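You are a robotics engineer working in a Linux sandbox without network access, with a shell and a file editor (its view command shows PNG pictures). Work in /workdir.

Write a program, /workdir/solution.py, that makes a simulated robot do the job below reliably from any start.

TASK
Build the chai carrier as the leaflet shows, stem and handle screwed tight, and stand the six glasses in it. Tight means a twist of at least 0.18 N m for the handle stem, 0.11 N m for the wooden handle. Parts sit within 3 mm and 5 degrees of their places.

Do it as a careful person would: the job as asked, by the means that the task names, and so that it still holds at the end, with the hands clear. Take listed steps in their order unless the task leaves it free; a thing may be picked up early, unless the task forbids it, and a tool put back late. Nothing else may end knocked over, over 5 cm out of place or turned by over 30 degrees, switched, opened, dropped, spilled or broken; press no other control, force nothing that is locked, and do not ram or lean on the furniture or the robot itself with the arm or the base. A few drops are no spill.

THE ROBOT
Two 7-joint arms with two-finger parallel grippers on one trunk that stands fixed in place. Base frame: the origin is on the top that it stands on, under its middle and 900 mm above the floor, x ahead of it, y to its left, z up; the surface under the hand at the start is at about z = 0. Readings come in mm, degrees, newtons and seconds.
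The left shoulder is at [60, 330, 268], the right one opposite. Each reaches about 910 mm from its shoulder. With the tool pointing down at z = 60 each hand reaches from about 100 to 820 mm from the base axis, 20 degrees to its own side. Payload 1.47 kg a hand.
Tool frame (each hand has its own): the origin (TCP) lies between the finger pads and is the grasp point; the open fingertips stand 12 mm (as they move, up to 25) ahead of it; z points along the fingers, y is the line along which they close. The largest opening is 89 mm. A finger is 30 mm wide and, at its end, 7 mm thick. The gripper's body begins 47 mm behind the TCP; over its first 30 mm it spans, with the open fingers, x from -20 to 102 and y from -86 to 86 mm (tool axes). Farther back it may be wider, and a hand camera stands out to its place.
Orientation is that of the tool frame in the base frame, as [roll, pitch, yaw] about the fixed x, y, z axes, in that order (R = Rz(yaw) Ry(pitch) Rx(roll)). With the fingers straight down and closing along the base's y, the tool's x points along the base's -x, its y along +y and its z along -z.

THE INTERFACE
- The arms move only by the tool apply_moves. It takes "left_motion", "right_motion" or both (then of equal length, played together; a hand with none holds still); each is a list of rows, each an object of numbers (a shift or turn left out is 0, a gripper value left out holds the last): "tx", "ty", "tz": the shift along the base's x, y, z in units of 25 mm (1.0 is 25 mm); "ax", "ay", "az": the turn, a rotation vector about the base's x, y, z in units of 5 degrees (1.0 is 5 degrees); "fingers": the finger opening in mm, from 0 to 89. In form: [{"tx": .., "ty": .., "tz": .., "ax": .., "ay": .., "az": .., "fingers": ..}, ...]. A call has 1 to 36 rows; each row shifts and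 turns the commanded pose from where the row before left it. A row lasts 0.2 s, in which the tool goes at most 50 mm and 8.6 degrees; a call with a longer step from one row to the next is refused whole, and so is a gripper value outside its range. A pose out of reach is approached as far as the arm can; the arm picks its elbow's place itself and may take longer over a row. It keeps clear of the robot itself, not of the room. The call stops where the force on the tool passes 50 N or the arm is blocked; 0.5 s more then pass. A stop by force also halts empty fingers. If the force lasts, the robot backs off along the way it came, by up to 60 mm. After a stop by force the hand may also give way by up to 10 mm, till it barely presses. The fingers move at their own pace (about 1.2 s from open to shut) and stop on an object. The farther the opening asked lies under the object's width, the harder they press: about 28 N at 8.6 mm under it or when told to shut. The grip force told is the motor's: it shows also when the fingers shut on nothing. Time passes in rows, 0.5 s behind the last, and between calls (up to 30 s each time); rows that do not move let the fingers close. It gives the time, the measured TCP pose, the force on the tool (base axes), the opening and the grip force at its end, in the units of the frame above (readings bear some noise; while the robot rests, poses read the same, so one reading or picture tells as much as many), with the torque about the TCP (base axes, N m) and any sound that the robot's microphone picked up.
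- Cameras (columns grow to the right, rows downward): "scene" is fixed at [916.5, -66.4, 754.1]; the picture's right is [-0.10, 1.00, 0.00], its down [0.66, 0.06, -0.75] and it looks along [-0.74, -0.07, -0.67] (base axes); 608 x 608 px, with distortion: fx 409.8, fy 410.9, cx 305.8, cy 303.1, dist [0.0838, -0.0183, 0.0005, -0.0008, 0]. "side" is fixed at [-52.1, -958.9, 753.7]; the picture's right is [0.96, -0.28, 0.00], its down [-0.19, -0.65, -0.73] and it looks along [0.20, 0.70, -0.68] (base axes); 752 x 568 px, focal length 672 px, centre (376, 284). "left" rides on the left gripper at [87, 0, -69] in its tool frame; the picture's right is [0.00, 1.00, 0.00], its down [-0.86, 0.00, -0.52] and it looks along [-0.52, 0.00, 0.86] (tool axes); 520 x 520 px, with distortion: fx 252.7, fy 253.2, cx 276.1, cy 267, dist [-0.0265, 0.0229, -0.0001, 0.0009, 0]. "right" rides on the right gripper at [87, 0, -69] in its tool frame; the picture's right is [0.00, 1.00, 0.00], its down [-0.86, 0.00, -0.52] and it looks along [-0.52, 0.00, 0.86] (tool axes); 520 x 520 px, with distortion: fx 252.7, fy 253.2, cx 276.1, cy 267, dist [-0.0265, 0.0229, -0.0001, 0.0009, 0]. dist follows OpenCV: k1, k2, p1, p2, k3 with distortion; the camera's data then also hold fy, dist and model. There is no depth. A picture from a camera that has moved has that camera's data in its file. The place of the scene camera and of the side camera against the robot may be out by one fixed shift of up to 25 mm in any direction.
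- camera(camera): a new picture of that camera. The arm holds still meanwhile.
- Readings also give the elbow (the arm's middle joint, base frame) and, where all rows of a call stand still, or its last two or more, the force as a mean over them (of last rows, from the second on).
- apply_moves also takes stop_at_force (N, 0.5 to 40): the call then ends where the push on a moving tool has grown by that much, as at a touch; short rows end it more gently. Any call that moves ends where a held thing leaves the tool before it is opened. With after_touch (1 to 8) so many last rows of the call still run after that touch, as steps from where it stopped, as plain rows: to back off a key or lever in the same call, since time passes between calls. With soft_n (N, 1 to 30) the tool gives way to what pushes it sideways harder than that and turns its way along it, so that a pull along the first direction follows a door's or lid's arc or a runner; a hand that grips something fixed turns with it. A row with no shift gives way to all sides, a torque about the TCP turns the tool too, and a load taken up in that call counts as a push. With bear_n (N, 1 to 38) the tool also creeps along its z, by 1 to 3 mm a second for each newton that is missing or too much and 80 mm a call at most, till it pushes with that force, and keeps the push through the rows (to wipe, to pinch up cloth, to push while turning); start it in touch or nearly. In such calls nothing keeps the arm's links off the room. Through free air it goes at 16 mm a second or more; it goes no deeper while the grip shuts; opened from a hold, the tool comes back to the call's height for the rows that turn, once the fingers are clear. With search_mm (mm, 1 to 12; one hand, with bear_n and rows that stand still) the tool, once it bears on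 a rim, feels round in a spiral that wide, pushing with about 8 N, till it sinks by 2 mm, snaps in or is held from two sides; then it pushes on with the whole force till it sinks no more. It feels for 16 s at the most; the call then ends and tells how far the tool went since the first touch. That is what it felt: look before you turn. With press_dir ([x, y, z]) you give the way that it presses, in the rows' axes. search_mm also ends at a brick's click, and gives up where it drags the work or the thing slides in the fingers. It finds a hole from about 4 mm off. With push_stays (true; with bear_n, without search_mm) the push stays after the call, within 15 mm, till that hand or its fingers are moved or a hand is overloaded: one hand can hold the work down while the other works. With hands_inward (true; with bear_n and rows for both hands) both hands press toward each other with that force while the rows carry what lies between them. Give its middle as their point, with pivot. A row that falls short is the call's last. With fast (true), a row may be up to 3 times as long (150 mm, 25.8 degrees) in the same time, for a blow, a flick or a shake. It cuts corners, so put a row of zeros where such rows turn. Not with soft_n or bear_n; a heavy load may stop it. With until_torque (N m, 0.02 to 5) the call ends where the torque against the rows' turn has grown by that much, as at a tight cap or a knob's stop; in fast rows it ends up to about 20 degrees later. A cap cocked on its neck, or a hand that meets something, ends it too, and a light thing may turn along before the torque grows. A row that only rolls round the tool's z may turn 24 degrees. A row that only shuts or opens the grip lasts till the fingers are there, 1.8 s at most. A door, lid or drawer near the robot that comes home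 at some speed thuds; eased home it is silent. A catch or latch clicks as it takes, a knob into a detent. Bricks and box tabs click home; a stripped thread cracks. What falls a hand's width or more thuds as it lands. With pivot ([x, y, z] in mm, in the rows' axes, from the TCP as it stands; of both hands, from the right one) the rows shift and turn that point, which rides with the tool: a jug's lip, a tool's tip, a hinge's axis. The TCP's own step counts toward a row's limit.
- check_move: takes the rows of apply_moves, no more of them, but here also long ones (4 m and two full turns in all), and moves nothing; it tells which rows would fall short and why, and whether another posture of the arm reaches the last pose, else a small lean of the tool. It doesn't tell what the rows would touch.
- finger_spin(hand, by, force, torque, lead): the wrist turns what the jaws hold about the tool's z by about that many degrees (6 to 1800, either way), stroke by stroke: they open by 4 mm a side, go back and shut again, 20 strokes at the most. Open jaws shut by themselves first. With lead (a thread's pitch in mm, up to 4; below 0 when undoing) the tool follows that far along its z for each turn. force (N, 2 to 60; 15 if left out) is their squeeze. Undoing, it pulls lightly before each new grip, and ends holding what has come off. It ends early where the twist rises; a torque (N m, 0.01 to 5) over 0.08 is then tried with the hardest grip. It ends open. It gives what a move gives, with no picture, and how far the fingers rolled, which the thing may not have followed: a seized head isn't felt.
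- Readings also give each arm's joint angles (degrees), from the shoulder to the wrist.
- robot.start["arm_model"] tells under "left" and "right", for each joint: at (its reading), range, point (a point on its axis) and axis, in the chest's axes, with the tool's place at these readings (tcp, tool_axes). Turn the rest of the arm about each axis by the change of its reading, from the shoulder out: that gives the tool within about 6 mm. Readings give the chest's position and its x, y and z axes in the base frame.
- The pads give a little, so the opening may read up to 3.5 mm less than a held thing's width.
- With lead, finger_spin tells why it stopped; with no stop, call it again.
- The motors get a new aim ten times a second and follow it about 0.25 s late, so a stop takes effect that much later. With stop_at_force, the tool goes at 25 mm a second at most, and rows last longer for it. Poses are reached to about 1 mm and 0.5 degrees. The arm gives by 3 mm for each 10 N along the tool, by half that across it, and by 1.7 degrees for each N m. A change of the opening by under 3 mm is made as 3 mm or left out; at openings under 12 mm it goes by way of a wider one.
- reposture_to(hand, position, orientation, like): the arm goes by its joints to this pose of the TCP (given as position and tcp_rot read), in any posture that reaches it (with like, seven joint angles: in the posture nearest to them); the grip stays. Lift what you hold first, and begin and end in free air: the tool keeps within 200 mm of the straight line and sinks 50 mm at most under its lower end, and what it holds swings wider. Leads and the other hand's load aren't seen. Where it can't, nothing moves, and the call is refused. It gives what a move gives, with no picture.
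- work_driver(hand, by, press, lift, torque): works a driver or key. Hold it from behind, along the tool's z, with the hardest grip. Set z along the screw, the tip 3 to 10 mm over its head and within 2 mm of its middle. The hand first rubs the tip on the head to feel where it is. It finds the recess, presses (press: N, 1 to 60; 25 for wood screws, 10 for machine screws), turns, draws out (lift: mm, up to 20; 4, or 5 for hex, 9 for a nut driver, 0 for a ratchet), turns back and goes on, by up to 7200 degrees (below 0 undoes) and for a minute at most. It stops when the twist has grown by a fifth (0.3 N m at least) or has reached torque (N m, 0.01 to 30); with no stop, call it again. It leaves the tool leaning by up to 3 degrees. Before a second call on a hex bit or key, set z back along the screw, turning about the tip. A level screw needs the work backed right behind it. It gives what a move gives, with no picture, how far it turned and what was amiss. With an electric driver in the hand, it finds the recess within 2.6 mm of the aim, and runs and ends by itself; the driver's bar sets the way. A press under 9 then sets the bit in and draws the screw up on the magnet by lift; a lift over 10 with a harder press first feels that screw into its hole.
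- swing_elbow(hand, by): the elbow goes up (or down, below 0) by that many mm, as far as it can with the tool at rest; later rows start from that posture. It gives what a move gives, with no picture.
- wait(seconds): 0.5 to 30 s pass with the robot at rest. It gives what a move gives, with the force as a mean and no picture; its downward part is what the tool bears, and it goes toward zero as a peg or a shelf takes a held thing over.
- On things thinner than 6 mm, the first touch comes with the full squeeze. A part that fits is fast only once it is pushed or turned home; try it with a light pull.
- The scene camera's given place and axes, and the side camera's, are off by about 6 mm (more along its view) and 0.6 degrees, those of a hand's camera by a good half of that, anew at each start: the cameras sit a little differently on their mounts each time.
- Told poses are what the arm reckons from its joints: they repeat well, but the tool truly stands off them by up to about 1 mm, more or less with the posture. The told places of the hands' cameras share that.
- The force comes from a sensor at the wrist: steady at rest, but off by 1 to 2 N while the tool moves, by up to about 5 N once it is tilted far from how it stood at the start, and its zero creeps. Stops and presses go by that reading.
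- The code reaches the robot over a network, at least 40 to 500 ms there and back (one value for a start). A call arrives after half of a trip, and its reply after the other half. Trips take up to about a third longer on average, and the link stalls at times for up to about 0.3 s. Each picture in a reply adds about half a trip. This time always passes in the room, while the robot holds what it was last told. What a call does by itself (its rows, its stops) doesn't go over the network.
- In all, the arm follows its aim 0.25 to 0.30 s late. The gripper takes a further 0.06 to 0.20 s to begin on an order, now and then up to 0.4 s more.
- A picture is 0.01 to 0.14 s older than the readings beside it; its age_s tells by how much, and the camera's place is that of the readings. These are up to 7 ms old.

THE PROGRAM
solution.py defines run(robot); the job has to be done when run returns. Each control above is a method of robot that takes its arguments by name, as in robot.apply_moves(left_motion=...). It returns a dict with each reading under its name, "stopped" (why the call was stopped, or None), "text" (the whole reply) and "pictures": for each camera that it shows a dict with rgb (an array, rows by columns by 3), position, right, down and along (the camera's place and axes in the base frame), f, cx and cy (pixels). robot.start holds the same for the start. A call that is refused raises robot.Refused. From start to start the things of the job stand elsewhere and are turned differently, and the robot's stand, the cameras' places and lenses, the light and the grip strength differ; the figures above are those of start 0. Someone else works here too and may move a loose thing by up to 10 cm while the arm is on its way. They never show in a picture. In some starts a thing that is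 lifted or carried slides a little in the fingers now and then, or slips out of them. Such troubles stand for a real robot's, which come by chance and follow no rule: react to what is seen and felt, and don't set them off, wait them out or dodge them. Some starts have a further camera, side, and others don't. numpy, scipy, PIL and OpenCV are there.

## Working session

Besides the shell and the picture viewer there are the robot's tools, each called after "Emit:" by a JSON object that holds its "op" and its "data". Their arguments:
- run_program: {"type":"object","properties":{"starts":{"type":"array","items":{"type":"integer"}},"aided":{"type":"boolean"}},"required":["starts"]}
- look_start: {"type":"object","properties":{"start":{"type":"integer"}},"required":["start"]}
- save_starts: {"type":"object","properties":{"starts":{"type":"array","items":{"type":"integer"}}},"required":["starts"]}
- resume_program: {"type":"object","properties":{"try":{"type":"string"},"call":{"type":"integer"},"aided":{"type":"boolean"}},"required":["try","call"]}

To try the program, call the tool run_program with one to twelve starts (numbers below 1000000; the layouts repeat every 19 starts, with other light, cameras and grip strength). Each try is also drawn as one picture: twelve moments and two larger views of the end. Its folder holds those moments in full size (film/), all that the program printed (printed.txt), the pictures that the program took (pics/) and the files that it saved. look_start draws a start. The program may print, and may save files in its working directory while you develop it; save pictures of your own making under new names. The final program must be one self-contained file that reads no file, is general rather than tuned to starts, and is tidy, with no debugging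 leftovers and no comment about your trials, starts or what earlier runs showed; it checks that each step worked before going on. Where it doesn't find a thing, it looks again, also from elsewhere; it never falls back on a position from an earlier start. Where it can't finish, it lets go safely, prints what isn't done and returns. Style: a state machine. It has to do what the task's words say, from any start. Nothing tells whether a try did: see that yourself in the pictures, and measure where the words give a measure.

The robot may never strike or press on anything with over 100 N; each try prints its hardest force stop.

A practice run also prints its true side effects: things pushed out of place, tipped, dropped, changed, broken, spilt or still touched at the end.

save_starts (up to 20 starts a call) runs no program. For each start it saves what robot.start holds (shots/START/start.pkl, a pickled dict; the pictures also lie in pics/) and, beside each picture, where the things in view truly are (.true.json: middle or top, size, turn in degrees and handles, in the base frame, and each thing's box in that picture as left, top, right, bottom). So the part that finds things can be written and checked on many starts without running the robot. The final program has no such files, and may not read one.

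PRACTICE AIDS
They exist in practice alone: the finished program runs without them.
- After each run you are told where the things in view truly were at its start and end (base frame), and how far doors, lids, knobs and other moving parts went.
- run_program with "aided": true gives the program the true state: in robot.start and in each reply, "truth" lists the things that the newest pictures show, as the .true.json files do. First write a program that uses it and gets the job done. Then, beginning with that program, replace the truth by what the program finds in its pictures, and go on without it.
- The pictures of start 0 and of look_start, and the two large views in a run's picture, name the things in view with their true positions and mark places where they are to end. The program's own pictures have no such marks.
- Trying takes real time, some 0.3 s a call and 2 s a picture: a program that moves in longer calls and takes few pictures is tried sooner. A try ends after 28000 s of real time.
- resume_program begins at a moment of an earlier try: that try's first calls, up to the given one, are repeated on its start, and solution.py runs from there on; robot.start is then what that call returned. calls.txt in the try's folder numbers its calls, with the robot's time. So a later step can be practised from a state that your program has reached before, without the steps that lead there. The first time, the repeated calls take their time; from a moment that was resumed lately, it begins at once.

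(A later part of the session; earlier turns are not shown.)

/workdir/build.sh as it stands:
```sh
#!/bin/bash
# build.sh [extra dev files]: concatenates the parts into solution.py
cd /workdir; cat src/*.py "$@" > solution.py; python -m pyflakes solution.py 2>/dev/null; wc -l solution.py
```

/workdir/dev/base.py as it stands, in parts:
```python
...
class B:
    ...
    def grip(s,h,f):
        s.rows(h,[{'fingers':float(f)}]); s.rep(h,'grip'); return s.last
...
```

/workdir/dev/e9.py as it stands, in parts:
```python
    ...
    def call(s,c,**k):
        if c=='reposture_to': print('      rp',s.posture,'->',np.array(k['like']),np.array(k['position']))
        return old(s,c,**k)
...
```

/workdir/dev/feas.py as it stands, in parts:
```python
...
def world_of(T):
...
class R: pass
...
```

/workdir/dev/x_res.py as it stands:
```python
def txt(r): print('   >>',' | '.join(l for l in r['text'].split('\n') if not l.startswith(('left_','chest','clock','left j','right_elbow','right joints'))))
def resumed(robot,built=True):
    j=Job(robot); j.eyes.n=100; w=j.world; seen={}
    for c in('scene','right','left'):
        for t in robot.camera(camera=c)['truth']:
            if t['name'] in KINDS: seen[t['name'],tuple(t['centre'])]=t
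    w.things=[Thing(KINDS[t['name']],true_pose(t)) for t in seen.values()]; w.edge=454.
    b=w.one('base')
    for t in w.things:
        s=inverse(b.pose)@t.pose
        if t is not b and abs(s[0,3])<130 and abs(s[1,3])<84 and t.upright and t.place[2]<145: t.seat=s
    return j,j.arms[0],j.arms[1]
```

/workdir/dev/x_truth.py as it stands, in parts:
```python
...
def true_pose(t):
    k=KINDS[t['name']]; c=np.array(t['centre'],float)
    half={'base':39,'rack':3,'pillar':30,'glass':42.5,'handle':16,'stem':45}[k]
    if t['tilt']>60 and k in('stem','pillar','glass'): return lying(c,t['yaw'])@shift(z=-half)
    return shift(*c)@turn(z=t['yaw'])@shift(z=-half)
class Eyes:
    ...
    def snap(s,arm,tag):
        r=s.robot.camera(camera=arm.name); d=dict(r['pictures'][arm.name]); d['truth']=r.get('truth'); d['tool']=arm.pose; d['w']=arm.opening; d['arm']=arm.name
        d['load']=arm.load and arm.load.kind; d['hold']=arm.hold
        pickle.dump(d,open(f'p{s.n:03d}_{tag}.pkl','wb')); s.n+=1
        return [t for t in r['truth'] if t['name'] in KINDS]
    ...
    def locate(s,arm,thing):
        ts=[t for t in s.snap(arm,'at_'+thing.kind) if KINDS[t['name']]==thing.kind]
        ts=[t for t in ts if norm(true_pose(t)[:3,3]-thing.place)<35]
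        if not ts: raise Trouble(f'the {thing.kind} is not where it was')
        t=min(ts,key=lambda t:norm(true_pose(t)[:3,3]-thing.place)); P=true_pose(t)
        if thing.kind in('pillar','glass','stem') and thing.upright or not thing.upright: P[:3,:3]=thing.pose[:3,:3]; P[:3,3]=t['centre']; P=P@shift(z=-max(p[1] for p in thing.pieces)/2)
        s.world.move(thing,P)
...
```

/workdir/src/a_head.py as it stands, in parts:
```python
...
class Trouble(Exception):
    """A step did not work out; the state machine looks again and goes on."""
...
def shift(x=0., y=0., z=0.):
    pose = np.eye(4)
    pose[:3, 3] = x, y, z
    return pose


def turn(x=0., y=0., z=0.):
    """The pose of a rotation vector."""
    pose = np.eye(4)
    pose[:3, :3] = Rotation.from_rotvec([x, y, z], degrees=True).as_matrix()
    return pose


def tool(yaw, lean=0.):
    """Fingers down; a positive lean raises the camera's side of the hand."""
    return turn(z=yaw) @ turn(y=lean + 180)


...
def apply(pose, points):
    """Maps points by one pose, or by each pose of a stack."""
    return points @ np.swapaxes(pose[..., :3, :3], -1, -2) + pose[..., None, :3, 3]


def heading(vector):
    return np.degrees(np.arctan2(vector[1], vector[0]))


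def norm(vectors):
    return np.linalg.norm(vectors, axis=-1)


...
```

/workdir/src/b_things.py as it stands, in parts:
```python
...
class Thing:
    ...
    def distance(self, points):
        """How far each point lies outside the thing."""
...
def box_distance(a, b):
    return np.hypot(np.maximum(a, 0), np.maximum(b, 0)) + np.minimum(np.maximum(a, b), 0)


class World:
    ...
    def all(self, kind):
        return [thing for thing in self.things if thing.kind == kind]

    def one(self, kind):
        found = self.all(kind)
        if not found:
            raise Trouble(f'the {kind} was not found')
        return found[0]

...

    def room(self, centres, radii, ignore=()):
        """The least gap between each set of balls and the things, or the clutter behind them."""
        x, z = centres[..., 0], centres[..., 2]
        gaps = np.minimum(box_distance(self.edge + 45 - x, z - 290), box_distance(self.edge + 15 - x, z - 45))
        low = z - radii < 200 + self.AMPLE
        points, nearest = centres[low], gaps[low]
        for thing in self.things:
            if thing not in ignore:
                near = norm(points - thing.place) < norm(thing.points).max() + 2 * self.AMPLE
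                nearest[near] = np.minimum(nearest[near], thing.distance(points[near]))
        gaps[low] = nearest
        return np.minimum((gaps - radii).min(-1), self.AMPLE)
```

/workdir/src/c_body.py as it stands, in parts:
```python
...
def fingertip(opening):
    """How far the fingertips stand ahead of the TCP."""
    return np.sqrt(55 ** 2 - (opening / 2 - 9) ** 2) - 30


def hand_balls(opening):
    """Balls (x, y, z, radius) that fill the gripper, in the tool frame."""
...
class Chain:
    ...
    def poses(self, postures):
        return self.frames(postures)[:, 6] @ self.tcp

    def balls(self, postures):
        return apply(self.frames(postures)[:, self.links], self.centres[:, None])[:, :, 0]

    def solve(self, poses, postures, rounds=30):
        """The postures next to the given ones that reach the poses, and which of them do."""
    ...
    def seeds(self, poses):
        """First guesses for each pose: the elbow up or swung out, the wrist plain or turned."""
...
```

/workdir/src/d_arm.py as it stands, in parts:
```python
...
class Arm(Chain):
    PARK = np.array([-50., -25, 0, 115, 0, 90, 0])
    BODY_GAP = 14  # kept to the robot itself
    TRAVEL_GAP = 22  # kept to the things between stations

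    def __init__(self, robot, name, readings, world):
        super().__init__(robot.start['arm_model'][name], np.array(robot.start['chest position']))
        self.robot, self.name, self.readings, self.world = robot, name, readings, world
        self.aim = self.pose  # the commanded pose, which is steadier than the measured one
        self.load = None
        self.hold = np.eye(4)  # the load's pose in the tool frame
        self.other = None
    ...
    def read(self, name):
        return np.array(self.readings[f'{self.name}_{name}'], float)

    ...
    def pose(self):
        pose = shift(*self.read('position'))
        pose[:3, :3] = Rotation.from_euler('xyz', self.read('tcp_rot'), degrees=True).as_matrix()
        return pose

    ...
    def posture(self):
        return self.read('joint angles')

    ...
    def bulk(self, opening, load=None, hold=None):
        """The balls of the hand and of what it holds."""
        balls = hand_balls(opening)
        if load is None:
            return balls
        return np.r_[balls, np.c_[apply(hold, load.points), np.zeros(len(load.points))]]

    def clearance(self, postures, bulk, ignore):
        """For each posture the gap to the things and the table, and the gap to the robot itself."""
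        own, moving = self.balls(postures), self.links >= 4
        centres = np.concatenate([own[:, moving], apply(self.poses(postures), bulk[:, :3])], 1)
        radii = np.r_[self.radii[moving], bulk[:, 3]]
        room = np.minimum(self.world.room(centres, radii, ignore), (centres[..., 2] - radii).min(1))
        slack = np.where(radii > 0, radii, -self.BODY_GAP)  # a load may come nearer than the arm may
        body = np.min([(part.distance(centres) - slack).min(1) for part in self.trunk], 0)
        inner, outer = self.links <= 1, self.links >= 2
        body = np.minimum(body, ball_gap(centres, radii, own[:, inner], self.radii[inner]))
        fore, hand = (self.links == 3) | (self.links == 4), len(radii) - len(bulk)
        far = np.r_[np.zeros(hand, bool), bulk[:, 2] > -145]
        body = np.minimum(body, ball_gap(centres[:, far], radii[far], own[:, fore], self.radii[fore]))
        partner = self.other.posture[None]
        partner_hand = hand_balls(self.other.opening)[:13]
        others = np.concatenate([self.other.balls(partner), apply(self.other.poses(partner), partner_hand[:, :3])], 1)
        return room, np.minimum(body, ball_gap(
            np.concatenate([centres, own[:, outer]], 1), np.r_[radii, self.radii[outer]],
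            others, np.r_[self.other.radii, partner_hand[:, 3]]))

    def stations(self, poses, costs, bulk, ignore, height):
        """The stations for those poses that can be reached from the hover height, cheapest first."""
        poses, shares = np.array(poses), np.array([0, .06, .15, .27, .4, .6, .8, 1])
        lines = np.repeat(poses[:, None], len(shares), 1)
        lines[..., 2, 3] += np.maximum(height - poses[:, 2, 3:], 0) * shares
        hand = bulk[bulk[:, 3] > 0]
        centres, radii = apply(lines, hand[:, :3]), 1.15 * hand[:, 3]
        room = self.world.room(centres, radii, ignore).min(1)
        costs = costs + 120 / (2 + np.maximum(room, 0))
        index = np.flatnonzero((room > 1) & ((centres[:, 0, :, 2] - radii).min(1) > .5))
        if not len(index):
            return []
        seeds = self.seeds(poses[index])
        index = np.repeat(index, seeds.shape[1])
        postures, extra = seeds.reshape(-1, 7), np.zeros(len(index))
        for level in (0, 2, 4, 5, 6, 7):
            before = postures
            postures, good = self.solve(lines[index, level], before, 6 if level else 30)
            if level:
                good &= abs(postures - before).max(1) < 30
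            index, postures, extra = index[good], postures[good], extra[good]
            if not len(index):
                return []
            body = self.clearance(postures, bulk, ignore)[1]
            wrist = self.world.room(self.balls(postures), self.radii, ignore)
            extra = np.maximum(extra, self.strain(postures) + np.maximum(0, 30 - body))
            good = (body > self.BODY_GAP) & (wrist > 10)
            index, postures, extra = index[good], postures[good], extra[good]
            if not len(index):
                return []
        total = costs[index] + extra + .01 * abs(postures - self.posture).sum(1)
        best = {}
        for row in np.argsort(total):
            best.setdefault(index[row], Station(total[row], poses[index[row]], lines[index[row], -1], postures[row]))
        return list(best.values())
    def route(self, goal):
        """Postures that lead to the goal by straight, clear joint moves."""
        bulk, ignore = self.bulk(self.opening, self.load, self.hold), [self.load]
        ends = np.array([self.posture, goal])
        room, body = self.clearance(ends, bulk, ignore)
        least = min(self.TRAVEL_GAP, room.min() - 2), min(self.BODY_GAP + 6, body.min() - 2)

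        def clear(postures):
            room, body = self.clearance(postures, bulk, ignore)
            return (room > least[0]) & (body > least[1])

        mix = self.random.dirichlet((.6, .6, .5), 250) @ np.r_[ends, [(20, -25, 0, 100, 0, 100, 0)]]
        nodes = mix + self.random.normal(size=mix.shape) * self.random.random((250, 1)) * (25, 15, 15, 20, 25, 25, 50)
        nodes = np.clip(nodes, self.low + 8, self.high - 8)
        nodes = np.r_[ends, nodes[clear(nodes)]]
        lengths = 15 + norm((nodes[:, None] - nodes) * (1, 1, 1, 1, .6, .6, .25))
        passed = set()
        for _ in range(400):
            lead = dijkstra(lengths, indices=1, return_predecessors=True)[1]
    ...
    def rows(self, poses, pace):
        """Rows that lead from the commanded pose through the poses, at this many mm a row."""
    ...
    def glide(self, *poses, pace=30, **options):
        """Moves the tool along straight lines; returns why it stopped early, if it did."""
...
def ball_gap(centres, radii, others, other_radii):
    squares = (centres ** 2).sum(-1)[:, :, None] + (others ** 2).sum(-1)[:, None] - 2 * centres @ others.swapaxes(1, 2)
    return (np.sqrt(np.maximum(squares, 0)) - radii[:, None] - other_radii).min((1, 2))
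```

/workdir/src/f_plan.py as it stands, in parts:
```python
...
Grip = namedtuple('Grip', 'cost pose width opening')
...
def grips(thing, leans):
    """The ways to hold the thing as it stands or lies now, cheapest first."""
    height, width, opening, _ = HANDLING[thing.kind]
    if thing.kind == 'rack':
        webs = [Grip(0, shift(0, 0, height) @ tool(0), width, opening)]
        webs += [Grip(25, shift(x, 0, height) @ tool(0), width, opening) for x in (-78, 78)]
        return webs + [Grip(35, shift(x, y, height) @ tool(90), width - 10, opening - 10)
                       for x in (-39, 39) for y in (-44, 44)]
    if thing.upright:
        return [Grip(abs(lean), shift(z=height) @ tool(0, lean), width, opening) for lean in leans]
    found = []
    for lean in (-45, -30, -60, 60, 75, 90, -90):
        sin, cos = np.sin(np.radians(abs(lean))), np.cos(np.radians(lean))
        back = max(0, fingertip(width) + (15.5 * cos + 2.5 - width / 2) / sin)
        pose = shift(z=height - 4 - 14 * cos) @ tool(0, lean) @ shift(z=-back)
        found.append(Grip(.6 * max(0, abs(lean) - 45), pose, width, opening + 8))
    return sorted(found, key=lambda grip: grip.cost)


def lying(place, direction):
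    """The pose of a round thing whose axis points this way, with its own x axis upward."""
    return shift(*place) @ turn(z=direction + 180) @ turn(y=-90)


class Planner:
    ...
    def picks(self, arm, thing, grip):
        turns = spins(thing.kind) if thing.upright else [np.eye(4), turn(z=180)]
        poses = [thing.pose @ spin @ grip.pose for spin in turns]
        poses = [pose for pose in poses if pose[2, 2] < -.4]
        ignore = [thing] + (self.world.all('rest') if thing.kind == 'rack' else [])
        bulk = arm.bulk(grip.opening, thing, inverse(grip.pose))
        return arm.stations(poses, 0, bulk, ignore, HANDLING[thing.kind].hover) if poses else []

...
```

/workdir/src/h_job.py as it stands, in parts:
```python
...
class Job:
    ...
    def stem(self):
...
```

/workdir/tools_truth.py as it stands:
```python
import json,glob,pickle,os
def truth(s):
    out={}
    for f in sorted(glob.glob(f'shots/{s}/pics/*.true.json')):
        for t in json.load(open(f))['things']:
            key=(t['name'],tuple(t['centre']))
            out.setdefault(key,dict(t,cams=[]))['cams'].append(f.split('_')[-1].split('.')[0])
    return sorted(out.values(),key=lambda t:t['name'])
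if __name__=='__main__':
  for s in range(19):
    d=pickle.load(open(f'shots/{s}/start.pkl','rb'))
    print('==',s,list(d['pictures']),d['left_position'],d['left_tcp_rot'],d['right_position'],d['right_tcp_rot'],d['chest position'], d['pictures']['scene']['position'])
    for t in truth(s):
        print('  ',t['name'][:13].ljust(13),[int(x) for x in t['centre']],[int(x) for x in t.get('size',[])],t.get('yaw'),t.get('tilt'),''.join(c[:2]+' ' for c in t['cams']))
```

```bash
cd /workdir && cat > dev/e10.py <<'EOF'
def run(robot):
    j,a,l=resumed(robot); w=j.world
    def rp(arm,q):
        q=np.array(q,float); P=arm.poses(q[None])[0]
        room,body=arm.clearance(q[None],arm.bulk(arm.opening),[])
        try:
            arm.call('reposture_to',hand=arm.name,position=P[:3,3].tolist(),orientation=Rotation.from_matrix(P[:3,:3]).as_euler('xyz',degrees=True).tolist(),like=q.tolist()); arm.aim=P
            print('ok ',P[:3,3],room,body,abs(arm.posture-q).max().round(1),arm.readings['clock']); return True
        except Trouble as t: print('REF',P[:3,3],room,body)
    def chk(P):
        t=robot.check_move(right_motion=a.rows([P],5)[:36] if norm((P-a.aim)[:3,3])<175 else a.rows([P],20))['text']; print('   chk',P[:3,3],t[:260])
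    goal=np.array([75.2,14.1,1.7,104.,-0.5,61.9,-103.9])
    for q1 in(55,60,65,68,71,73,75.2):
        q=goal.copy(); q[0]=q1; rp(a,q)
    G=a.poses(goal[None])[0]; chk(G); chk(shift(-40,20,0)@G)
    q=goal.copy(); q[0]=55; rp(a,q)
    for park in([-90,-25,0,115,0,90,0],[-110,0,0,115,0,65,0]):
        rp(l,park)
        for q1 in(71,75.2,78,80,82):
            q=goal.copy(); q[0]=q1; rp(a,q)
        q=goal.copy(); q[0]=55; rp(a,q)
    # does it see the room?
    P=shift(349,-11,130)@tool(90); q,ok=a.solve(P[None],a.seeds(P[None])[:,0]); rp(a,q[0])
    P=shift(349,-11,108)@tool(90); q,ok=a.solve(P[None],a.seeds(P[None])[:,0]); rp(a,q[0])
    P=shift(349,-11,250)@tool(90); q,ok=a.solve(P[None],a.seeds(P[None])[:,0]); rp(a,q[0])
EOF
./build.sh dev/x_truth.py dev/x_res.py dev/e10.py
```

```text
899 solution.py
```

Emit:
{"op": "resume_program", "data": {"try": "011_start8", "call": 127, "aided": true}}

```text
start 8: the program ran to its end; ended at 259 s after 30 calls; force stops 0; side effects: none; picture: runs/014_start8/film.png
truly, at the start (base frame, mm): carrier base middle [262.0, -197.0, 39.0], turned -91.0 degrees; glass rack middle [225.0, -536.0, 23.0], turned -110.0 degrees; brass pillar middle [429.0, -380.0, 36.0], turned 90.0 degrees; brass pillar middle [429.0, -420.0, 36.0], turned 90.0 degrees; brass pillar middle [429.0, -460.0, 36.0], turned 90.0 degrees; brass pillar middle [429.0, -500.0, 36.0], turned 90.0 degrees; chai glass middle [175.0, 13.0, 43.0], turned -138.0 degrees; chai glass middle [304.0, 78.0, 43.0], turned -4.0 degrees; chai glass middle [422.0, -223.0, 43.0], turned -162.0 degrees; chai glass middle [349.0, -11.0, 43.0], turned 175.0 degrees; chai glass middle [414.0, 116.0, 43.0], turned 106.0 degrees; chai glass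 middle [366.0, 257.0, 43.0], turned 54.0 degrees; handle stem middle [206.0, 193.0, 13.0], turned -179.0 degrees; wooden handle middle [429.0, -552.0, 32.0], turned 0.0 degrees; leaflet middle [594.0, -58.0, 133.0], turned -92.0 degrees; parts board middle [429.0, -470.0, 12.0], turned -90.0 degrees
truly, at the end (base frame, mm): carrier base middle [262.0, -197.0, 39.0], turned -91.0 degrees; glass rack middle [262.0, -197.0, 59.0], turned 89.0 degrees; brass pillar middle [336.0, -80.0, 36.0], turned 134.0 degrees; brass pillar middle [192.0, -78.0, 36.0], turned -91.0 degrees; brass pillar middle [332.0, -316.0, 36.0], turned -151.0 degrees; brass pillar middle [188.0, -314.0, 36.0], turned -151.0 degrees; chai glass middle [175.0, 13.0, 43.0], turned -138.0 degrees; chai glass middle [304.0, 78.0, 43.0], turned -4.0 degrees; chai glass middle [422.0, -223.0, 43.0], turned -162.0 degrees; chai glass middle [349.0, -11.0, 43.0], turned 175.0 degrees; chai glass middle [414.0, 116.0, 43.0], turned 106.0 degrees; chai glass middle [366.0, 257.0, 43.0], turned 54.0 degrees; handle stem middle [206.0, 193.0, 13.0], turned -179.0 degrees; wooden handle middle [429.0, -552.0, 32.0], turned 0.0 degrees; leaflet middle [594.0, -58.0, 133.0], turned -92.0 degrees; spray bottle trigger middle [767.0, -94.0, 225.0], turned to -0.0 degrees (shut 0.0, open 20.0)
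truly, parts that move: spray bottle trigger turns from 0 (shut) to 20 (open) degrees: -0 at the start, -0 to -0 on the way, -0 at the end
ok  [356.1 117.9 199.7] [50.] [65.1] 5.9 221.2
ok  [315.9 142.  199.7] [50.] [65.1] 2.7 222.4
ok  [273.8 162.5 199.7] [50.] [61.6] 5.5 223.7
ok  [247.7 173.  199.7] [50.] [43.5] 2.9 224.8
ok  [221.1 182.1 199.7] [50.] [31.1] 1.5 226.0
ok  [203.2 187.4 199.7] [50.] [27.1] 0.3 227.1
REF [183.2 192.5 199.7] [50.] [15.9]
   chk [183.2 192.5 199.7] right hand would fall short: row 4, 5 (row 4: the arm would meet the other arm; short by 4.0 mm and 0.0 degrees; no clear posture reaches the last pose from here; it does with the tool turned by [0.0, 15.0, 0.0] degrees about the base axes)
   chk [143.2 212.5 199.7] right hand would fall short: row 4, 5, 6, 7, 8, 9, 10, 11, 12, 13, 14 (row 4: the arm would meet the other arm; short by 5.0 mm and 0.0 degrees; no clear posture reaches the last pose from here)
ok  [356.1 117.9 199.7] [50.] [65.1] 1.6 230.6
ok  [ 60.1 672.2 386.4] [50.] [65.2] 3.3 232.3
ok  [221.1 182.1 199.7] [50.] [54.6] 1.1 234.6
REF [183.2 192.5 199.7] [50.] [27.5]
REF [157.5 197.9 199.7] [50.] [8.4]
REF [139.1 201.  199.7] [50.] [-0.4]
REF [120.5 203.4 199.7] [50.] [-16.8]
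ok  [356.1 117.9 199.7] [50.] [65.1] 1.4 238.3
ok  [-101.2  773.1  239.6] [50.] [65.2] 6.4 240.6
ok  [221.1 182.1 199.7] [50.] [65.1] 1.0 243.0
ok  [183.2 192.5 199.7] [50.] [46.9] 1.5 244.1
ok  [157.5 197.9 199.7] [50.] [30.8] 3.2 245.4
ok  [139.1 201.  199.7] [50.] [24.2] 4.4 247.3
ok  [120.5 203.4 199.7] [50.] [22.3] 5.6 248.5
ok  [356.1 117.9 199.7] [50.] [65.1] 1.5 250.3
ok  [349. -11. 130.] [23.3] [65.1] 4.3 256.1
ok  [349. -11. 108.] [2.2] [65.1] 3.1 257.4
ok  [349. -11. 250.] [50.] [65.1] 6.3 258.9
```

```bash
cd /workdir && python - <<'EOF'
s=open('src/d_arm.py').read()
s=s.replace("PARK = np.array([-50., -25, 0, 115, 0, 90, 0])","PARK = np.array([-88., -30, 0, 125, 0, 85, 0])")
s=s.replace("""            others, np.r_[self.other.radii, partner_hand[:, 3]]))""","""            others, np.r_[self.other.radii, partner_hand[:, 3]] + 18))""")
open('src/d_arm.py','w').write(s)
EOF
cat > dev/e11.py <<'EOF'
def run(robot):
    j,a,l=resumed(robot); w=j.world
    for i in range(4):
        if j.stem() is None: break
    a=[x for x in j.arms if x.load][0]; h=a.name
    def st(tag):
        r=robot.camera(camera='scene')
        print(tag,a.pose[:3,3],'q7',a.posture[6],'F',a.read('wrist_force'),'T',a.readings[h+'_torque'],'w',a.opening,[(t['name'][:9],t['centre'],t['yaw'],t['tilt']) for t in r['truth'] if t['name'] in('handle stem','carrier base')])
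    st('above')
    print(a.glide(shift(z=-25)@a.aim,pace=1,stop_at_force=4)); st('touch'); txt(a.readings)
    j.eyes.snap(a,'stem_on')
    for i in range(3):
        a.call('finger_spin',hand=h,by=360,lead=1.5,force=25,torque=.25); a.aim=a.pose; txt(a.readings); st('spun')
EOF
./build.sh dev/x_truth.py dev/x_res.py dev/e11.py
```

```text
887 solution.py
```

Emit:
{"op": "resume_program", "data": {"try": "011_start8", "call": 127, "aided": true}}

```text
start 8: the program crashed; ended at 219 s after 3 calls; force stops 0; side effects: none; picture: runs/015_start8/film.png
truly, at the start (base frame, mm): carrier base middle [262.0, -197.0, 39.0], turned -91.0 degrees; glass rack middle [225.0, -536.0, 23.0], turned -110.0 degrees; brass pillar middle [429.0, -380.0, 36.0], turned 90.0 degrees; brass pillar middle [429.0, -420.0, 36.0], turned 90.0 degrees; brass pillar middle [429.0, -460.0, 36.0], turned 90.0 degrees; brass pillar middle [429.0, -500.0, 36.0], turned 90.0 degrees; chai glass middle [175.0, 13.0, 43.0], turned -138.0 degrees; chai glass middle [304.0, 78.0, 43.0], turned -4.0 degrees; chai glass middle [422.0, -223.0, 43.0], turned -162.0 degrees; chai glass middle [349.0, -11.0, 43.0], turned 175.0 degrees; chai glass middle [414.0, 116.0, 43.0], turned 106.0 degrees; chai glass middle [366.0, 257.0, 43.0], turned 54.0 degrees; handle stem middle [206.0, 193.0, 13.0], turned -179.0 degrees; wooden handle middle [429.0, -552.0, 32.0], turned 0.0 degrees; leaflet middle [594.0, -58.0, 133.0], turned -92.0 degrees; parts board middle [429.0, -470.0, 12.0], turned -90.0 degrees
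truly, at the end (base frame, mm): carrier base middle [262.0, -197.0, 39.0], turned -91.0 degrees; glass rack middle [262.0, -197.0, 59.0], turned 89.0 degrees; brass pillar middle [336.0, -80.0, 36.0], turned 134.0 degrees; brass pillar middle [192.0, -78.0, 36.0], turned -91.0 degrees; brass pillar middle [332.0, -316.0, 36.0], turned -151.0 degrees; brass pillar middle [188.0, -314.0, 36.0], turned -151.0 degrees; chai glass middle [175.0, 13.0, 43.0], turned -138.0 degrees; chai glass middle [304.0, 78.0, 43.0], turned -4.0 degrees; chai glass middle [422.0, -223.0, 43.0], turned -162.0 degrees; chai glass middle [349.0, -11.0, 43.0], turned 175.0 degrees; chai glass middle [414.0, 116.0, 43.0], turned 106.0 degrees; chai glass middle [366.0, 257.0, 43.0], turned 54.0 degrees; handle stem middle [206.0, 193.0, 13.0], turned -179.0 degrees; wooden handle middle [429.0, -552.0, 32.0], turned 0.0 degrees; parts board middle [429.0, -470.0, 12.0], turned -90.0 degrees; leaflet middle [594.0, -58.0, 133.0], turned -92.0 degrees
Traceback (most recent call last):
  File "solution.py", line 878, in run
    if j.stem() is None: break
       ~~~~~~^^
  File "solution.py", line 782, in stem
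    self.set_aside(stem)
    ~~~~~~~~~~~~~~^^^^^^
  File "solution.py", line 693, in set_aside
    raise Trouble(f'no grip moves the {thing.kind}')
<run_path>.Trouble: no grip moves the stem
```

```bash
cd /workdir && python - <<'EOF'
s=open('src/f_plan.py').read()
s=s.replace("""    for lean in (-45, -30, -60, 60, 75, 90, -90):
        sin, cos = np.sin(np.radians(abs(lean))), np.cos(np.radians(lean))
        back = max(0, fingertip(width) + (15.5 * cos + 2.5 - width / 2) / sin)""","""    for lean in (-45, -30, -60, 60, 75, -75, 90, -90, 110, -110):
        sin, cos = np.sin(np.radians(abs(lean))), np.cos(np.radians(lean))
        back = max(0, fingertip(width) + (15.5 * abs(cos) + 2.5 - width / 2) / sin)""")
open('src/f_plan.py','w').write(s)
EOF
cat > dev/f2.py <<'EOF'
import sys; sys.argv=sys.argv[:1]+sys.argv[1:]
src=open('dev/feas.py').read().split("if __name__")[0]; exec(src)
for s in map(int,sys.argv[1:]):
    r=R(); r.start=pickle.load(open(f'shots/{s}/start.pkl','rb')); rd=dict(r.start); w=world_of(truth(s))
    arms=[Arm(r,n,rd,w) for n in('right','left')]; arms[0].other,arms[1].other=arms[1],arms[0]
    for a in arms: rd[a.name+'_joint angles']=a.PARK
    P=Planner(w,arms); st=w.one('stem'); out=[]
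    for g in grips(st,()):
        l=round(np.degrees(np.arctan2(-g.pose[0,2],-g.pose[2,2])))
        for a in arms:
            p=P.picks(a,st,g)
            if p: out.append(f'{a.name[0]}{l}:{p[0].cost:.0f}')
    print(s,(st.pose@shift(z=45))[:2,3],round(heading(st.pose[:,2])),*out)
EOF
python dev/f2.py $(seq 0 18)
```

```text
0 [ 420. -199.] 58
1 [110. 147.] 11 r-45:20 l-45:25 r-60:13 l-60:18 r75:22 r-75:21 l-75:32
2 [149.  40.] -113 l110:27
3 [115. -67.] -134
4 [ 393. -100.] 68 r-75:31 l-75:31 r-90:14 l-90:13 r110:28 l110:14 r-110:28 l-110:12
5 [242. 226.] -167 l110:18
6 [423. 322.] 24
7 [  21. -158.] 122 r-75:32
8 [206. 193.] -179 r110:25 l110:18 r-110:13 l-110:15
9 [ 213. -114.] -14 r90:21 l90:17 r-90:20 l-90:17 r110:24 l110:19 r-110:24 l-110:19
10 [174. 214.] -34 l-60:26 r60:18 l60:11 r75:27 l75:19 l-75:27
11 [122. 129.] -174 r-30:40 l-30:41
12 [ 148. -223.] -125
13 [394. -51.] 120 r-45:17 l-45:42 r-60:12 l-60:53 r60:29 l60:107 r75:13 l75:27 r-75:11 l-75:20 r90:8 l90:20 r-90:9 l-90:7 r110:13 l110:21 r-110:15 l-110:11
14 [113. -85.] -94 r75:117 r90:31 r-90:27 r110:24 l110:40 r-110:14
15 [401. 313.] 80 l-60:23 l60:21 l75:17 l-75:18 l90:15 l-90:15 r110:15 l110:17 r-110:20 l-110:16
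16 [293. 173.] -98 r110:48 l110:47 r-110:40 l-110:47
17 [125. -84.] 52 r75:25 l75:35 r-75:37 l-75:34 r90:28 l90:27 r-90:34 l-90:27
18 [262. 189.] 146
```

```bash
cd /workdir && cat > dev/f3.py <<'EOF'
import sys
src=open('dev/feas.py').read().split("if __name__")[0]; exec(src)
for s in map(int,sys.argv[1:]):
    r=R(); r.start=pickle.load(open(f'shots/{s}/start.pkl','rb')); rd=dict(r.start); w=world_of(truth(s))
    arms=[Arm(r,n,rd,w) for n in('right','left')]; arms[0].other,arms[1].other=arms[1],arms[0]
    for a in arms: rd[a.name+'_joint angles']=a.PARK
    P=Planner(w,arms); st=w.one('stem'); print('==',s)
    for g in grips(st,()):
        l=round(np.degrees(np.arctan2(-g.pose[0,2],-g.pose[2,2])))
        T=[st.pose@sp@g.pose for sp in(np.eye(4),turn(z=180))]; T=np.array([t for t in T if t[2,2]<-.4])
        hb=hand_balls(g.opening); c=apply(T,hb[:,:3]); rr=hb[:,3]*1.15
        o=f'{l} z{T[0,2,3]:.0f} room {w.room(c,rr,[st])} table {(c[...,2]-rr).min():.1f}'
        for a in arms:
            q,ok=a.solve(np.repeat(T,5,0),a.seeds(T)[0]); o+=f' {a.name[0]} {a.clearance(q,hb,[st])[1][ok]}'
        print(o)
EOF
python dev/f3.py 3 12 18 2
```

```text
== 3
-45 z32 room [50.] table 6.2 r [] l [ 1. 18. 18.  0.]
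-30 z29 room [50.] table 5.5 r [] l [16. 25. -4. 18.]
-60 z33 room [50.] table 6.4 r [] l [-29. -23.  13.  13. -31.]
60 z33 room [50.] table 6.4 r [] l [-27. -43.  13. -30. -24.]
75 z32 room [45.] table 6.0 r [11. 11. 11.] l [  4. -28.  11.   1.   4.]
-75 z32 room [44.] table 6.0 r [11.] l [  2. -39.  11.  11.   0.]
90 z28 room [32.] table 5.2 r [1. 1. 1. 1.] l [1. 1. 1. 1. 1.]
-90 z28 room [32.] table 5.2 r [1. 1. 1. 1. 1.] l [1. 1. 1. 1. 1.]
110 z32 room [15.] table 6.2 r [-6. -6. -6. -6. -6.] l [-6. -6. -6. -6. -6.]
-110 z32 room [15.] table 6.2 r [-6. -6. -6. -6. -6.] l [-6. -6. -6. -6. -6.]
== 12
-45 z32 room [22.] table 6.2 r [] l []
-30 z29 room [27.] table 5.5 r [] l []
-60 z33 room [19.] table 6.4 r [] l [-83. -83. -83. -83. -83.]
60 z33 room [19.] table 6.4 r [] l [-83. -83. -83. -83. -83.]
75 z32 room [18.] table 6.0 r [] l [-63. -63. -63. -63. -63.]
-75 z32 room [18.] table 6.0 r [] l [-63. -63. -63. -63. -63.]
90 z28 room [20.] table 5.2 r [] l [-42. -42. -42. -42. -42.]
-90 z28 room [20.] table 5.2 r [] l [-31. -31. -31. -31. -31.]
110 z32 room [21.] table 6.2 r [] l [-9. -9. -9. -9. -9.]
-110 z32 room [21.] table 6.2 r [] l [ 35.  15.  35.  35. -33.]
== 18
-45 z32 room [-31.] table 6.2 r [-60. -60. -60. -60. -60.] l []
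-30 z29 room [-28.] table 5.5 r [-79. -79. -79. -79. -79.] l []
-60 z33 room [-26.] table 6.4 r [-51. -51. -51. -51. -51.] l []
60 z33 room [-26.] table 6.4 r [-51. -51. -51. -51. -51.] l []
75 z32 room [-15.] table 6.0 r [-4. -4. -4. -4. -4.] l []
-75 z32 room [-15.] table 6.0 r [-4. -4. -4. -4. -4.] l []
90 z28 room [-3.] table 5.2 r [50. 50. 50. 50. 50.] l [ 65. -11.  16.  57.]
-90 z28 room [-3.] table 5.2 r [50. 50. 50. 50. 50.] l [54. 22.]
110 z32 room [-11.] table 6.2 r [65. 65. 65. 65. 65.] l [65. 51. 61. 65.]
-110 z32 room [-21.] table 6.2 r [65. 65. 65. 65. 65.] l [65. 65. 65. 65. 65.]
== 2
-45 z32 room [50.] table 6.2 r [-6. -6. -6. -6.] l [ -6. -50.  -6.]
-30 z29 room [28.] table 5.5 r [-0.] l [-0. -0. -0.]
-60 z33 room [50.] table 6.4 r [-2. -2. -2. -2. -2.] l [ -2.  -8. -24.  -2.]
60 z33 room [41.] table 6.4 r [-2. -2. -2. -2.] l [-2. -2. -2. -2. -2.]
75 z32 room [50.] table 6.0 r [  4.   4.   4. -29.   4.] l [4. 4. 4. 4. 4.]
-75 z32 room [50.] table 6.0 r [4. 4. 4. 4. 4.] l [4. 4. 4. 4. 4.]
90 z28 room [50.] table 5.2 r [13. 13.] l [13. 13. 13. 13. 13.]
-90 z28 room [17.] table 5.2 r [13. 13. 13. 13. 13.] l [13. 13. 13. 13. 13.]
110 z32 room [36.] table 6.2 r [29. 29.] l [29. 29. 29. 29. 29.]
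-110 z32 room [-10.] table 6.2 r [29. 29. 29. 29. 29.] l [29. 29. 29. 29.]
```

```bash
cd /workdir && python - <<'EOF'
s=open('src/b_things.py').read()
a=s.index("    def room(self")
s=s[:a]+'''    def room(self, centres, radii, ignore=()):
        """The least gap between each set of balls and the things."""
        gaps = np.full(centres.shape[:-1], 2. * self.AMPLE)
        low = centres[..., 2] - radii < 200 + self.AMPLE
        points, nearest = centres[low], gaps[low]
        for thing in self.things:
            if thing not in ignore:
                near = norm(points - thing.place) < norm(thing.points).max() + 2 * self.AMPLE
                nearest[near] = np.minimum(nearest[near], thing.distance(points[near]))
        gaps[low] = nearest
        return np.minimum((gaps - radii).min(-1), self.AMPLE)

    def margin(self, centres, radii):
        """The least gap to the part of the table behind the parts, where the leaflet and other things stand."""
        x, z = centres[..., 0], centres[..., 2]
        gaps = np.minimum(box_distance(self.edge + 45 - x, z - 290), box_distance(self.edge + 20 - x, z - 45))
        return np.minimum((gaps - radii).min(-1), self.AMPLE)


'''
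open('src/b_things.py','w').write(s)
s=open('src/d_arm.py').read()
s=s.replace('''"""For each posture the gap to the things and the table, and the gap to the robot itself."""''','''"""For each posture the gaps to the things and the table, to the far clutter, and to the robot itself."""''')
s=s.replace("""        return room, np.minimum(body, ball_gap(
            np.concatenate([centres, own[:, outer]], 1), np.r_[radii, self.radii[outer]],
            others, np.r_[self.other.radii, partner_hand[:, 3]] + 18))""","""        body = np.minimum(body, ball_gap(
            np.concatenate([centres, own[:, outer]], 1), np.r_[radii, self.radii[outer]],
            others, np.r_[self.other.radii, partner_hand[:, 3]] + 18))
        return np.c_[room, self.world.margin(centres, radii), body]""")
s=s.replace("""        costs = costs + 120 / (2 + np.maximum(room, 0))
        index = np.flatnonzero((room > 1) & ((centres[:, 0, :, 2] - radii).min(1) > .5))
""","""        margin = self.world.margin(centres, radii).min(1)
        costs = costs + 120 / (2 + np.maximum(room, 0)) + .5 * np.maximum(0, 20 - margin) + 2 * np.maximum(0, -margin)
        index = np.flatnonzero((room > 1) & (margin > -25) & ((centres[:, 0, :, 2] - radii).min(1) > .5))
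""")
s=s.replace("""            body = self.clearance(postures, bulk, ignore)[1]
            wrist = self.world.room(self.balls(postures), self.radii, ignore)
""","""            _, margin, body = self.clearance(postures, bulk, ignore).T
            wrist = self.world.room(self.balls(postures), self.radii, ignore)
""").replace("(wrist > 10)","(wrist > 10) & (margin > -25)")
s=s.replace("""        room, body = self.clearance(ends, bulk, ignore)
        least = min(self.TRAVEL_GAP, room.min() - 2), min(self.BODY_GAP + 6, body.min() - 2)

        def clear(postures):
            room, body = self.clearance(postures, bulk, ignore)
            return (room > least[0]) & (body > least[1])
""","""        least = np.minimum(self.TRAVEL_GAPS, self.clearance(ends, bulk, ignore).min(0) - 2)

        def clear(postures):
            return (self.clearance(postures, bulk, ignore) > least).all(1)
""").replace("    TRAVEL_GAP = 22  # kept to the things between stations","    TRAVEL_GAPS = 25, 10, 22  # kept between stations, in the order of clearance()")
open('src/d_arm.py','w').write(s)
s=open('src/f_plan.py').read()
a=s.index("    found = []\n    for lean in (-45"); b=s.index("def lying(")
s=s[:a]+'''    # A thing that lies is taken aslant near its top to be stood up, or anyhow to be laid down elsewhere.
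    choices = [(height - 4, width, lean, .5 * max(0, abs(lean) - 45)) for lean in (-45, -30, -60, 60, 75, -75, 90, -90)]
    if thing.kind == 'stem':
        choices += [(31, 17, lean, abs(abs(lean) - 90)) for lean in (90, -90, 75, -75, 105, -105)]
    found = []
    for height, width, lean, cost in choices:
        sin, cos = np.sin(np.radians(abs(lean))), np.cos(np.radians(lean))
        back = max(0, fingertip(width) + (15.5 * abs(cos) + 2.5 - lying_height(thing.kind)) / sin)
        found.append(Grip(cost, shift(z=height - 14 * cos) @ tool(0, lean) @ shift(z=-back), width, width + 14))
    return sorted(found, key=lambda grip: grip.cost)


def lying_height(kind):
    """How high the axis of a round thing is above the table when it lies."""
    return {'pillar': 7., 'stem': 12.5, 'glass': 26.}[kind]


'''+s[b:]
open('src/f_plan.py','w').write(s)
EOF
sed -i 's/a.clearance(q,hb,\[st\])\[1\]\[ok\]/a.clearance(q,hb,[st])[ok,2]/' dev/f3.py; python dev/f2.py $(seq 0 18)
```

```text
0 [ 420. -199.] 58 r90:11 l90:15 r-90:11 l-90:12 r75:59 l75:63 r-75:36 l-75:37 r75:17 l75:21 r-75:14 l-75:15 r105:21 l105:12 r-105:22 l-105:11 r90:34 l90:38 r-90:25 l-90:25
1 [110. 147.] 11 r-45:21 l-45:25 r-60:13 l-60:18 r75:21 r-75:21 l-75:32 r75:24
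2 [149.  40.] -113 l90:8 r75:30 l75:8 r-75:30 l-75:13 l105:29 l90:20 r-90:23 l-90:27
3 [115. -67.] -134 r75:48
4 [ 393. -100.] 68 r-90:9 l-90:8 r-75:33 l-75:33 r-75:15 l-75:15 r105:22 l105:13 r-105:22 l-105:8 r-90:13 l-90:11
5 [242. 226.] -167 r90:25 l90:35
6 [423. 322.] 24 l-90:48
7 [  21. -158.] 122 r-75:32 r75:45 r-75:51
8 [206. 193.] -179 r90:12 l90:32 r-90:12 r105:19 l105:15 r-105:13 l-105:15
9 [ 213. -114.] -14 r90:41 l90:34 r-90:17 l-90:10 r-75:14 l-75:14 r105:20 l105:13 r-105:19 l-105:13 r90:21 l90:18 r-90:21 l-90:17
10 [174. 214.] -34 l-60:26 r60:18 l60:11 r75:27 l75:19 l-75:26
11 [122. 129.] -174 l-45:55 r-30:36 l-30:37 l90:38 l75:53 r105:13 l105:22 r-105:14 l-105:23
12 [ 148. -223.] -125
13 [394. -51.] 120 r-45:18 l-45:42 r90:7 l90:19 r-90:11 l-90:10 r-60:12 l-60:53 r60:28 l60:106 r75:13 l75:27 r-75:10 l-75:19 r75:9 l75:19 r-75:11 l-75:17 r105:11 l105:21 r-105:16 l-105:13 r90:8 l90:19 r-90:9 l-90:7
14 [113. -85.] -94 r90:26 l90:12 r-90:22 l-90:29 r75:46 r90:30 r-90:27
15 [401. 313.] 80 l-45:20 l-30:41 l90:7 l-90:9 l-60:15 l60:13 l75:11 l-75:12 l75:8 l-75:10 r105:11 l105:13 r-105:15 l-105:12 l90:9 l-90:10
16 [293. 173.] -98 r90:15 l90:13 r-90:10 l-90:15 r75:22 l75:16 r-75:20 l-75:18 r105:15 l105:16 r-105:20 l-105:27
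17 [125. -84.] 52 r90:25 l90:18 r75:21 l75:30 r-75:33 l-75:30 r75:25 l75:35 r-75:26 l-75:25 r90:23 l90:22 r-90:29 l-90:21
18 [262. 189.] 146
```

```bash
cd /workdir && python - <<'EOF'
s=open('src/f_plan.py').read()
s=s.replace("""    choices = [(height - 4, width, lean, .5 * max(0, abs(lean) - 45)) for lean in (-45, -30, -60, 60, 75, -75, 90, -90)]
""","""    choices = [(height - 4, width, lean, .5 * max(0, abs(lean) - 45))
               for lean in (-45, -30, -60, 60, 75, -75, 90, -90, 110, -110, -125)]
""").replace("(90, -90, 75, -75, 105, -105)","(90, -90, 72, -72, 110, -110)")
open('src/f_plan.py','w').write(s)
EOF
./build.sh dev/x_truth.py dev/x_res.py dev/e11.py
```

```text
901 solution.py
```

Emit:
{"op": "resume_program", "data": {"try": "011_start8", "call": 127, "aided": true}}

```text
start 8: the program crashed; ended at 263 s after 27 calls; force stops 0; side effects: none; picture: runs/016_start8/film.png
truly, at the start (base frame, mm): carrier base middle [262.0, -197.0, 39.0], turned -91.0 degrees; glass rack middle [225.0, -536.0, 23.0], turned -110.0 degrees; brass pillar middle [429.0, -380.0, 36.0], turned 90.0 degrees; brass pillar middle [429.0, -420.0, 36.0], turned 90.0 degrees; brass pillar middle [429.0, -460.0, 36.0], turned 90.0 degrees; brass pillar middle [429.0, -500.0, 36.0], turned 90.0 degrees; chai glass middle [175.0, 13.0, 43.0], turned -138.0 degrees; chai glass middle [304.0, 78.0, 43.0], turned -4.0 degrees; chai glass middle [422.0, -223.0, 43.0], turned -162.0 degrees; chai glass middle [349.0, -11.0, 43.0], turned 175.0 degrees; chai glass middle [414.0, 116.0, 43.0], turned 106.0 degrees; chai glass middle [366.0, 257.0, 43.0], turned 54.0 degrees; handle stem middle [206.0, 193.0, 13.0], turned -179.0 degrees;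 wooden handle middle [429.0, -552.0, 32.0], turned 0.0 degrees; leaflet middle [594.0, -58.0, 133.0], turned -92.0 degrees; parts board middle [429.0, -470.0, 12.0], turned -90.0 degrees
truly, at the end (base frame, mm): carrier base middle [262.0, -197.0, 39.0], turned -91.0 degrees; glass rack middle [262.0, -197.0, 59.0], turned 89.0 degrees; brass pillar middle [336.0, -80.0, 36.0], turned 134.0 degrees; brass pillar middle [192.0, -78.0, 36.0], turned -91.0 degrees; brass pillar middle [332.0, -316.0, 36.0], turned -151.0 degrees; brass pillar middle [188.0, -314.0, 36.0], turned -151.0 degrees; chai glass middle [175.0, 13.0, 43.0], turned -138.0 degrees; chai glass middle [304.0, 78.0, 43.0], turned -4.0 degrees; chai glass middle [422.0, -223.0, 43.0], turned -162.0 degrees; chai glass middle [349.0, -11.0, 43.0], turned 175.0 degrees; chai glass middle [414.0, 116.0, 43.0], turned 106.0 degrees; chai glass middle [366.0, 257.0, 43.0], turned 54.0 degrees; handle stem middle [197.0, 139.0, 13.0], turned 120.0 degrees; wooden handle middle [429.0, -552.0, 32.0], turned 0.0 degrees; leaflet middle [594.0, -58.0, 133.0], turned -92.0 degrees
   pick stem [251.  193.8  13. ] right w 17.7 F [ 0.7  0.6 -0.5] [ 68.9  31.    4.3 110.1  -3.4  39.1  74.1]
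   set down [-0.2  0.4  0.8] [ 0.3  0.4 -0.8]
Traceback (most recent call last):
  File "solution.py", line 892, in run
    if j.stem() is None: break
       ~~~~~~^^
  File "solution.py", line 796, in stem
    self.set_aside(stem)
    ~~~~~~~~~~~~~~^^^^^^
  File "solution.py", line 708, in set_aside
    self.set_down(plan.arm, self.fetch(thing, targets, plan))
                            ~~~~~~~~~~^^^^^^^^^^^^^^^^^^^^^^
  File "solution.py", line 669, in fetch
    top = self.pick(thing, plan)
  File "solution.py", line 653, in pick
    self.eyes.locate(arm, thing)
    ~~~~~~~~~~~~~~~~^^^^^^^^^^^^
  File "solution.py", line 864, in locate
    if not ts: raise Trouble(f'the {thing.kind} is not where it was')
               ^^^^^^^^^^^^^^^^^^^^^^^^^^^^^^^^^^^^^^^^^^^^^^^^^^^^^^
<run_path>.Trouble: the stem is not where it was
```

```bash
cd /workdir && python - <<'EOF'
s=open('dev/x_truth.py').read()
a=s.index("        ts=[t for t in ts if norm(true_pose(t)[:3,3]-thing.place)<35]"); b=s.index("        if thing.kind in('pillar','glass','stem') and")
s=s[:a]+"""        c=(thing.pose@shift(z=max(p[1] for p in thing.pieces)/2))[:3,3]
        ts=[t for t in ts if norm(t['centre']-c)<35]
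        if not ts: raise Trouble(f'the {thing.kind} is not where it was')
        t=min(ts,key=lambda t:norm(t['centre']-c)); P=true_pose(t)
        if not thing.upright: print('      lying',c,heading(thing.pose[:,2]),t['centre'],t['yaw'],t['tilt'])
"""+s[b:]
open('dev/x_truth.py','w').write(s)
EOF
./build.sh dev/x_truth.py dev/x_res.py dev/e11.py
```

```text
903 solution.py
```

Emit:
{"op": "resume_program", "data": {"try": "011_start8", "call": 127, "aided": true}}

```text
start 8: the program ran to its end; ended at 401 s after 68 calls; force stops 0; side effects: none; picture: runs/017_start8/film.png
truly, at the start (base frame, mm): carrier base middle [262.0, -197.0, 39.0], turned -91.0 degrees; glass rack middle [225.0, -536.0, 23.0], turned -110.0 degrees; brass pillar middle [429.0, -380.0, 36.0], turned 90.0 degrees; brass pillar middle [429.0, -420.0, 36.0], turned 90.0 degrees; brass pillar middle [429.0, -460.0, 36.0], turned 90.0 degrees; brass pillar middle [429.0, -500.0, 36.0], turned 90.0 degrees; chai glass middle [175.0, 13.0, 43.0], turned -138.0 degrees; chai glass middle [304.0, 78.0, 43.0], turned -4.0 degrees; chai glass middle [422.0, -223.0, 43.0], turned -162.0 degrees; chai glass middle [349.0, -11.0, 43.0], turned 175.0 degrees; chai glass middle [414.0, 116.0, 43.0], turned 106.0 degrees; chai glass middle [366.0, 257.0, 43.0], turned 54.0 degrees; handle stem middle [206.0, 193.0, 13.0], turned -179.0 degrees; wooden handle middle [429.0, -552.0, 32.0], turned 0.0 degrees; leaflet middle [594.0, -58.0, 133.0], turned -92.0 degrees; parts board middle [429.0, -470.0, 12.0], turned -90.0 degrees
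truly, at the end (base frame, mm): carrier base middle [262.0, -197.0, 39.0], turned -91.0 degrees; glass rack middle [262.0, -197.0, 59.0], turned 89.0 degrees; brass pillar middle [336.0, -80.0, 36.0], turned 134.0 degrees; brass pillar middle [192.0, -78.0, 36.0], turned -91.0 degrees; brass pillar middle [332.0, -316.0, 36.0], turned -151.0 degrees; brass pillar middle [188.0, -314.0, 36.0], turned -151.0 degrees; chai glass middle [175.0, 13.0, 43.0], turned -138.0 degrees; chai glass middle [304.0, 78.0, 43.0], turned -4.0 degrees; chai glass middle [422.0, -223.0, 43.0], turned -162.0 degrees; chai glass middle [349.0, -11.0, 43.0], turned 175.0 degrees; chai glass middle [414.0, 116.0, 43.0], turned 106.0 degrees; chai glass middle [366.0, 257.0, 43.0], turned 54.0 degrees; handle stem middle [262.0, -197.0, 108.0], turned -26.0 degrees; wooden handle middle [429.0, -552.0, 32.0], turned 0.0 degrees; parts board middle [429.0, -470.0, 12.0], turned -90.0 degrees; leaflet middle [594.0, -58.0, 133.0], turned -92.0 degrees
 w 24.5 [('carrier b', [262.0, -197.0, 39.0], -91.0, 0), ('handle st', [262.0, -197.0, 133.0], -23.0, 0)]
stopped in row 22 (right hand): the force on the tool changed by as much as was asked; the commanded pose now lies on the row's line, as far along as the tool got
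touch [ 261.4 -197.3  138.6] q7 4.3 F [-2.   1.4 -0.2] T [-0.1, 0.03, 0.01] w 24.5 [('carrier b', [262.0, -197.0, 39.0], -91.0, 0), ('handle st', [262.0, -197.0, 112.0], -23.0, 0)]
   >> right_position: [261.4, -197.3, 138.6] | right_tcp_rot: [179.8, 0.1, 29.3] | right_wrist_force: [-2.0, 1.4, -0.2] | right_torque: [-0.1, 0.03, 0.01] | right_gripper_width: 24.5 | right_finger_force: 26.3 | right_joint angles: [33.4, -42.4, 0.1, 167.6, -0.2, 54.9, 4.3] | stopped in row 22 (right hand): the force on the tool changed by as much as was asked; the commanded pose now lies on the row's line, as far along as the tool got
   >> right_position: [261.7, -197.5, 138.1] | right_tcp_rot: [179.9, 0.4, -151.2] | right_wrist_force: [0.3, 0.3, -0.7] | right_mean force: [0.35, 0.17, -0.54] | right_torque: [-0.05, 0.04, 0.0] | right_gripper_width: 37.2 | right_finger_force: 0.1 | right_joint angles: [-6.1, -53.6, 41.0, 165.9, 36.0, 64.4, 155.2] | fingers rolled: 360.0 | strokes: 3
spun [ 261.7 -197.5  138.1] q7 155.2 F [ 0.3  0.3 -0.7] T [-0.05, 0.04, 0.0] w 37.2 [('carrier b', [262.0, -197.0, 39.0], -91.0, 0), ('handle st', [262.0, -197.0, 111.0], -24.0, 0)]
   >> right_position: [262.0, -197.1, 136.9] | right_tcp_rot: [-179.8, 0.5, -151.4] | right_wrist_force: [0.2, 0.4, -0.4] | right_mean force: [0.12, 0.41, -0.5] | right_torque: [-0.08, 0.02, 0.0] | right_gripper_width: 37.2 | right_finger_force: 0.1 | right_joint angles: [-7.1, -54.5, 42.4, 166.0, 37.3, 64.8, 154.7] | fingers rolled: 360.0 | strokes: 3
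spun [ 262.  -197.1  136.9] q7 154.7 F [ 0.2  0.4 -0.4] T [-0.08, 0.02, 0.0] w 37.2 [('carrier b', [262.0, -197.0, 39.0], -91.0, 0), ('handle st', [262.0, -197.0, 110.0], -25.0, 0)]
   >> right_position: [261.9, -197.2, 136.3] | right_tcp_rot: [-179.7, 0.3, -151.6] | right_wrist_force: [0.1, 0.7, -0.9] | right_mean force: [0.29, 0.64, -1.27] | right_torque: [-0.12, 0.0, 0.0] | right_gripper_width: 37.2 | right_finger_force: 0.0 | right_joint angles: [-7.8, -54.6, 43.2, 165.7, 37.7, 65.2, 154.6] | fingers rolled: 360.0 | strokes: 3
spun [ 261.9 -197.2  136.3] q7 154.6 F [ 0.1  0.7 -0.9] T [-0.12, 0.0, 0.0] w 37.2 [('carrier b', [262.0, -197.0, 39.0], -91.0, 0), ('handle st', [262.0, -197.0, 108.0], -26.0, 0)]
```

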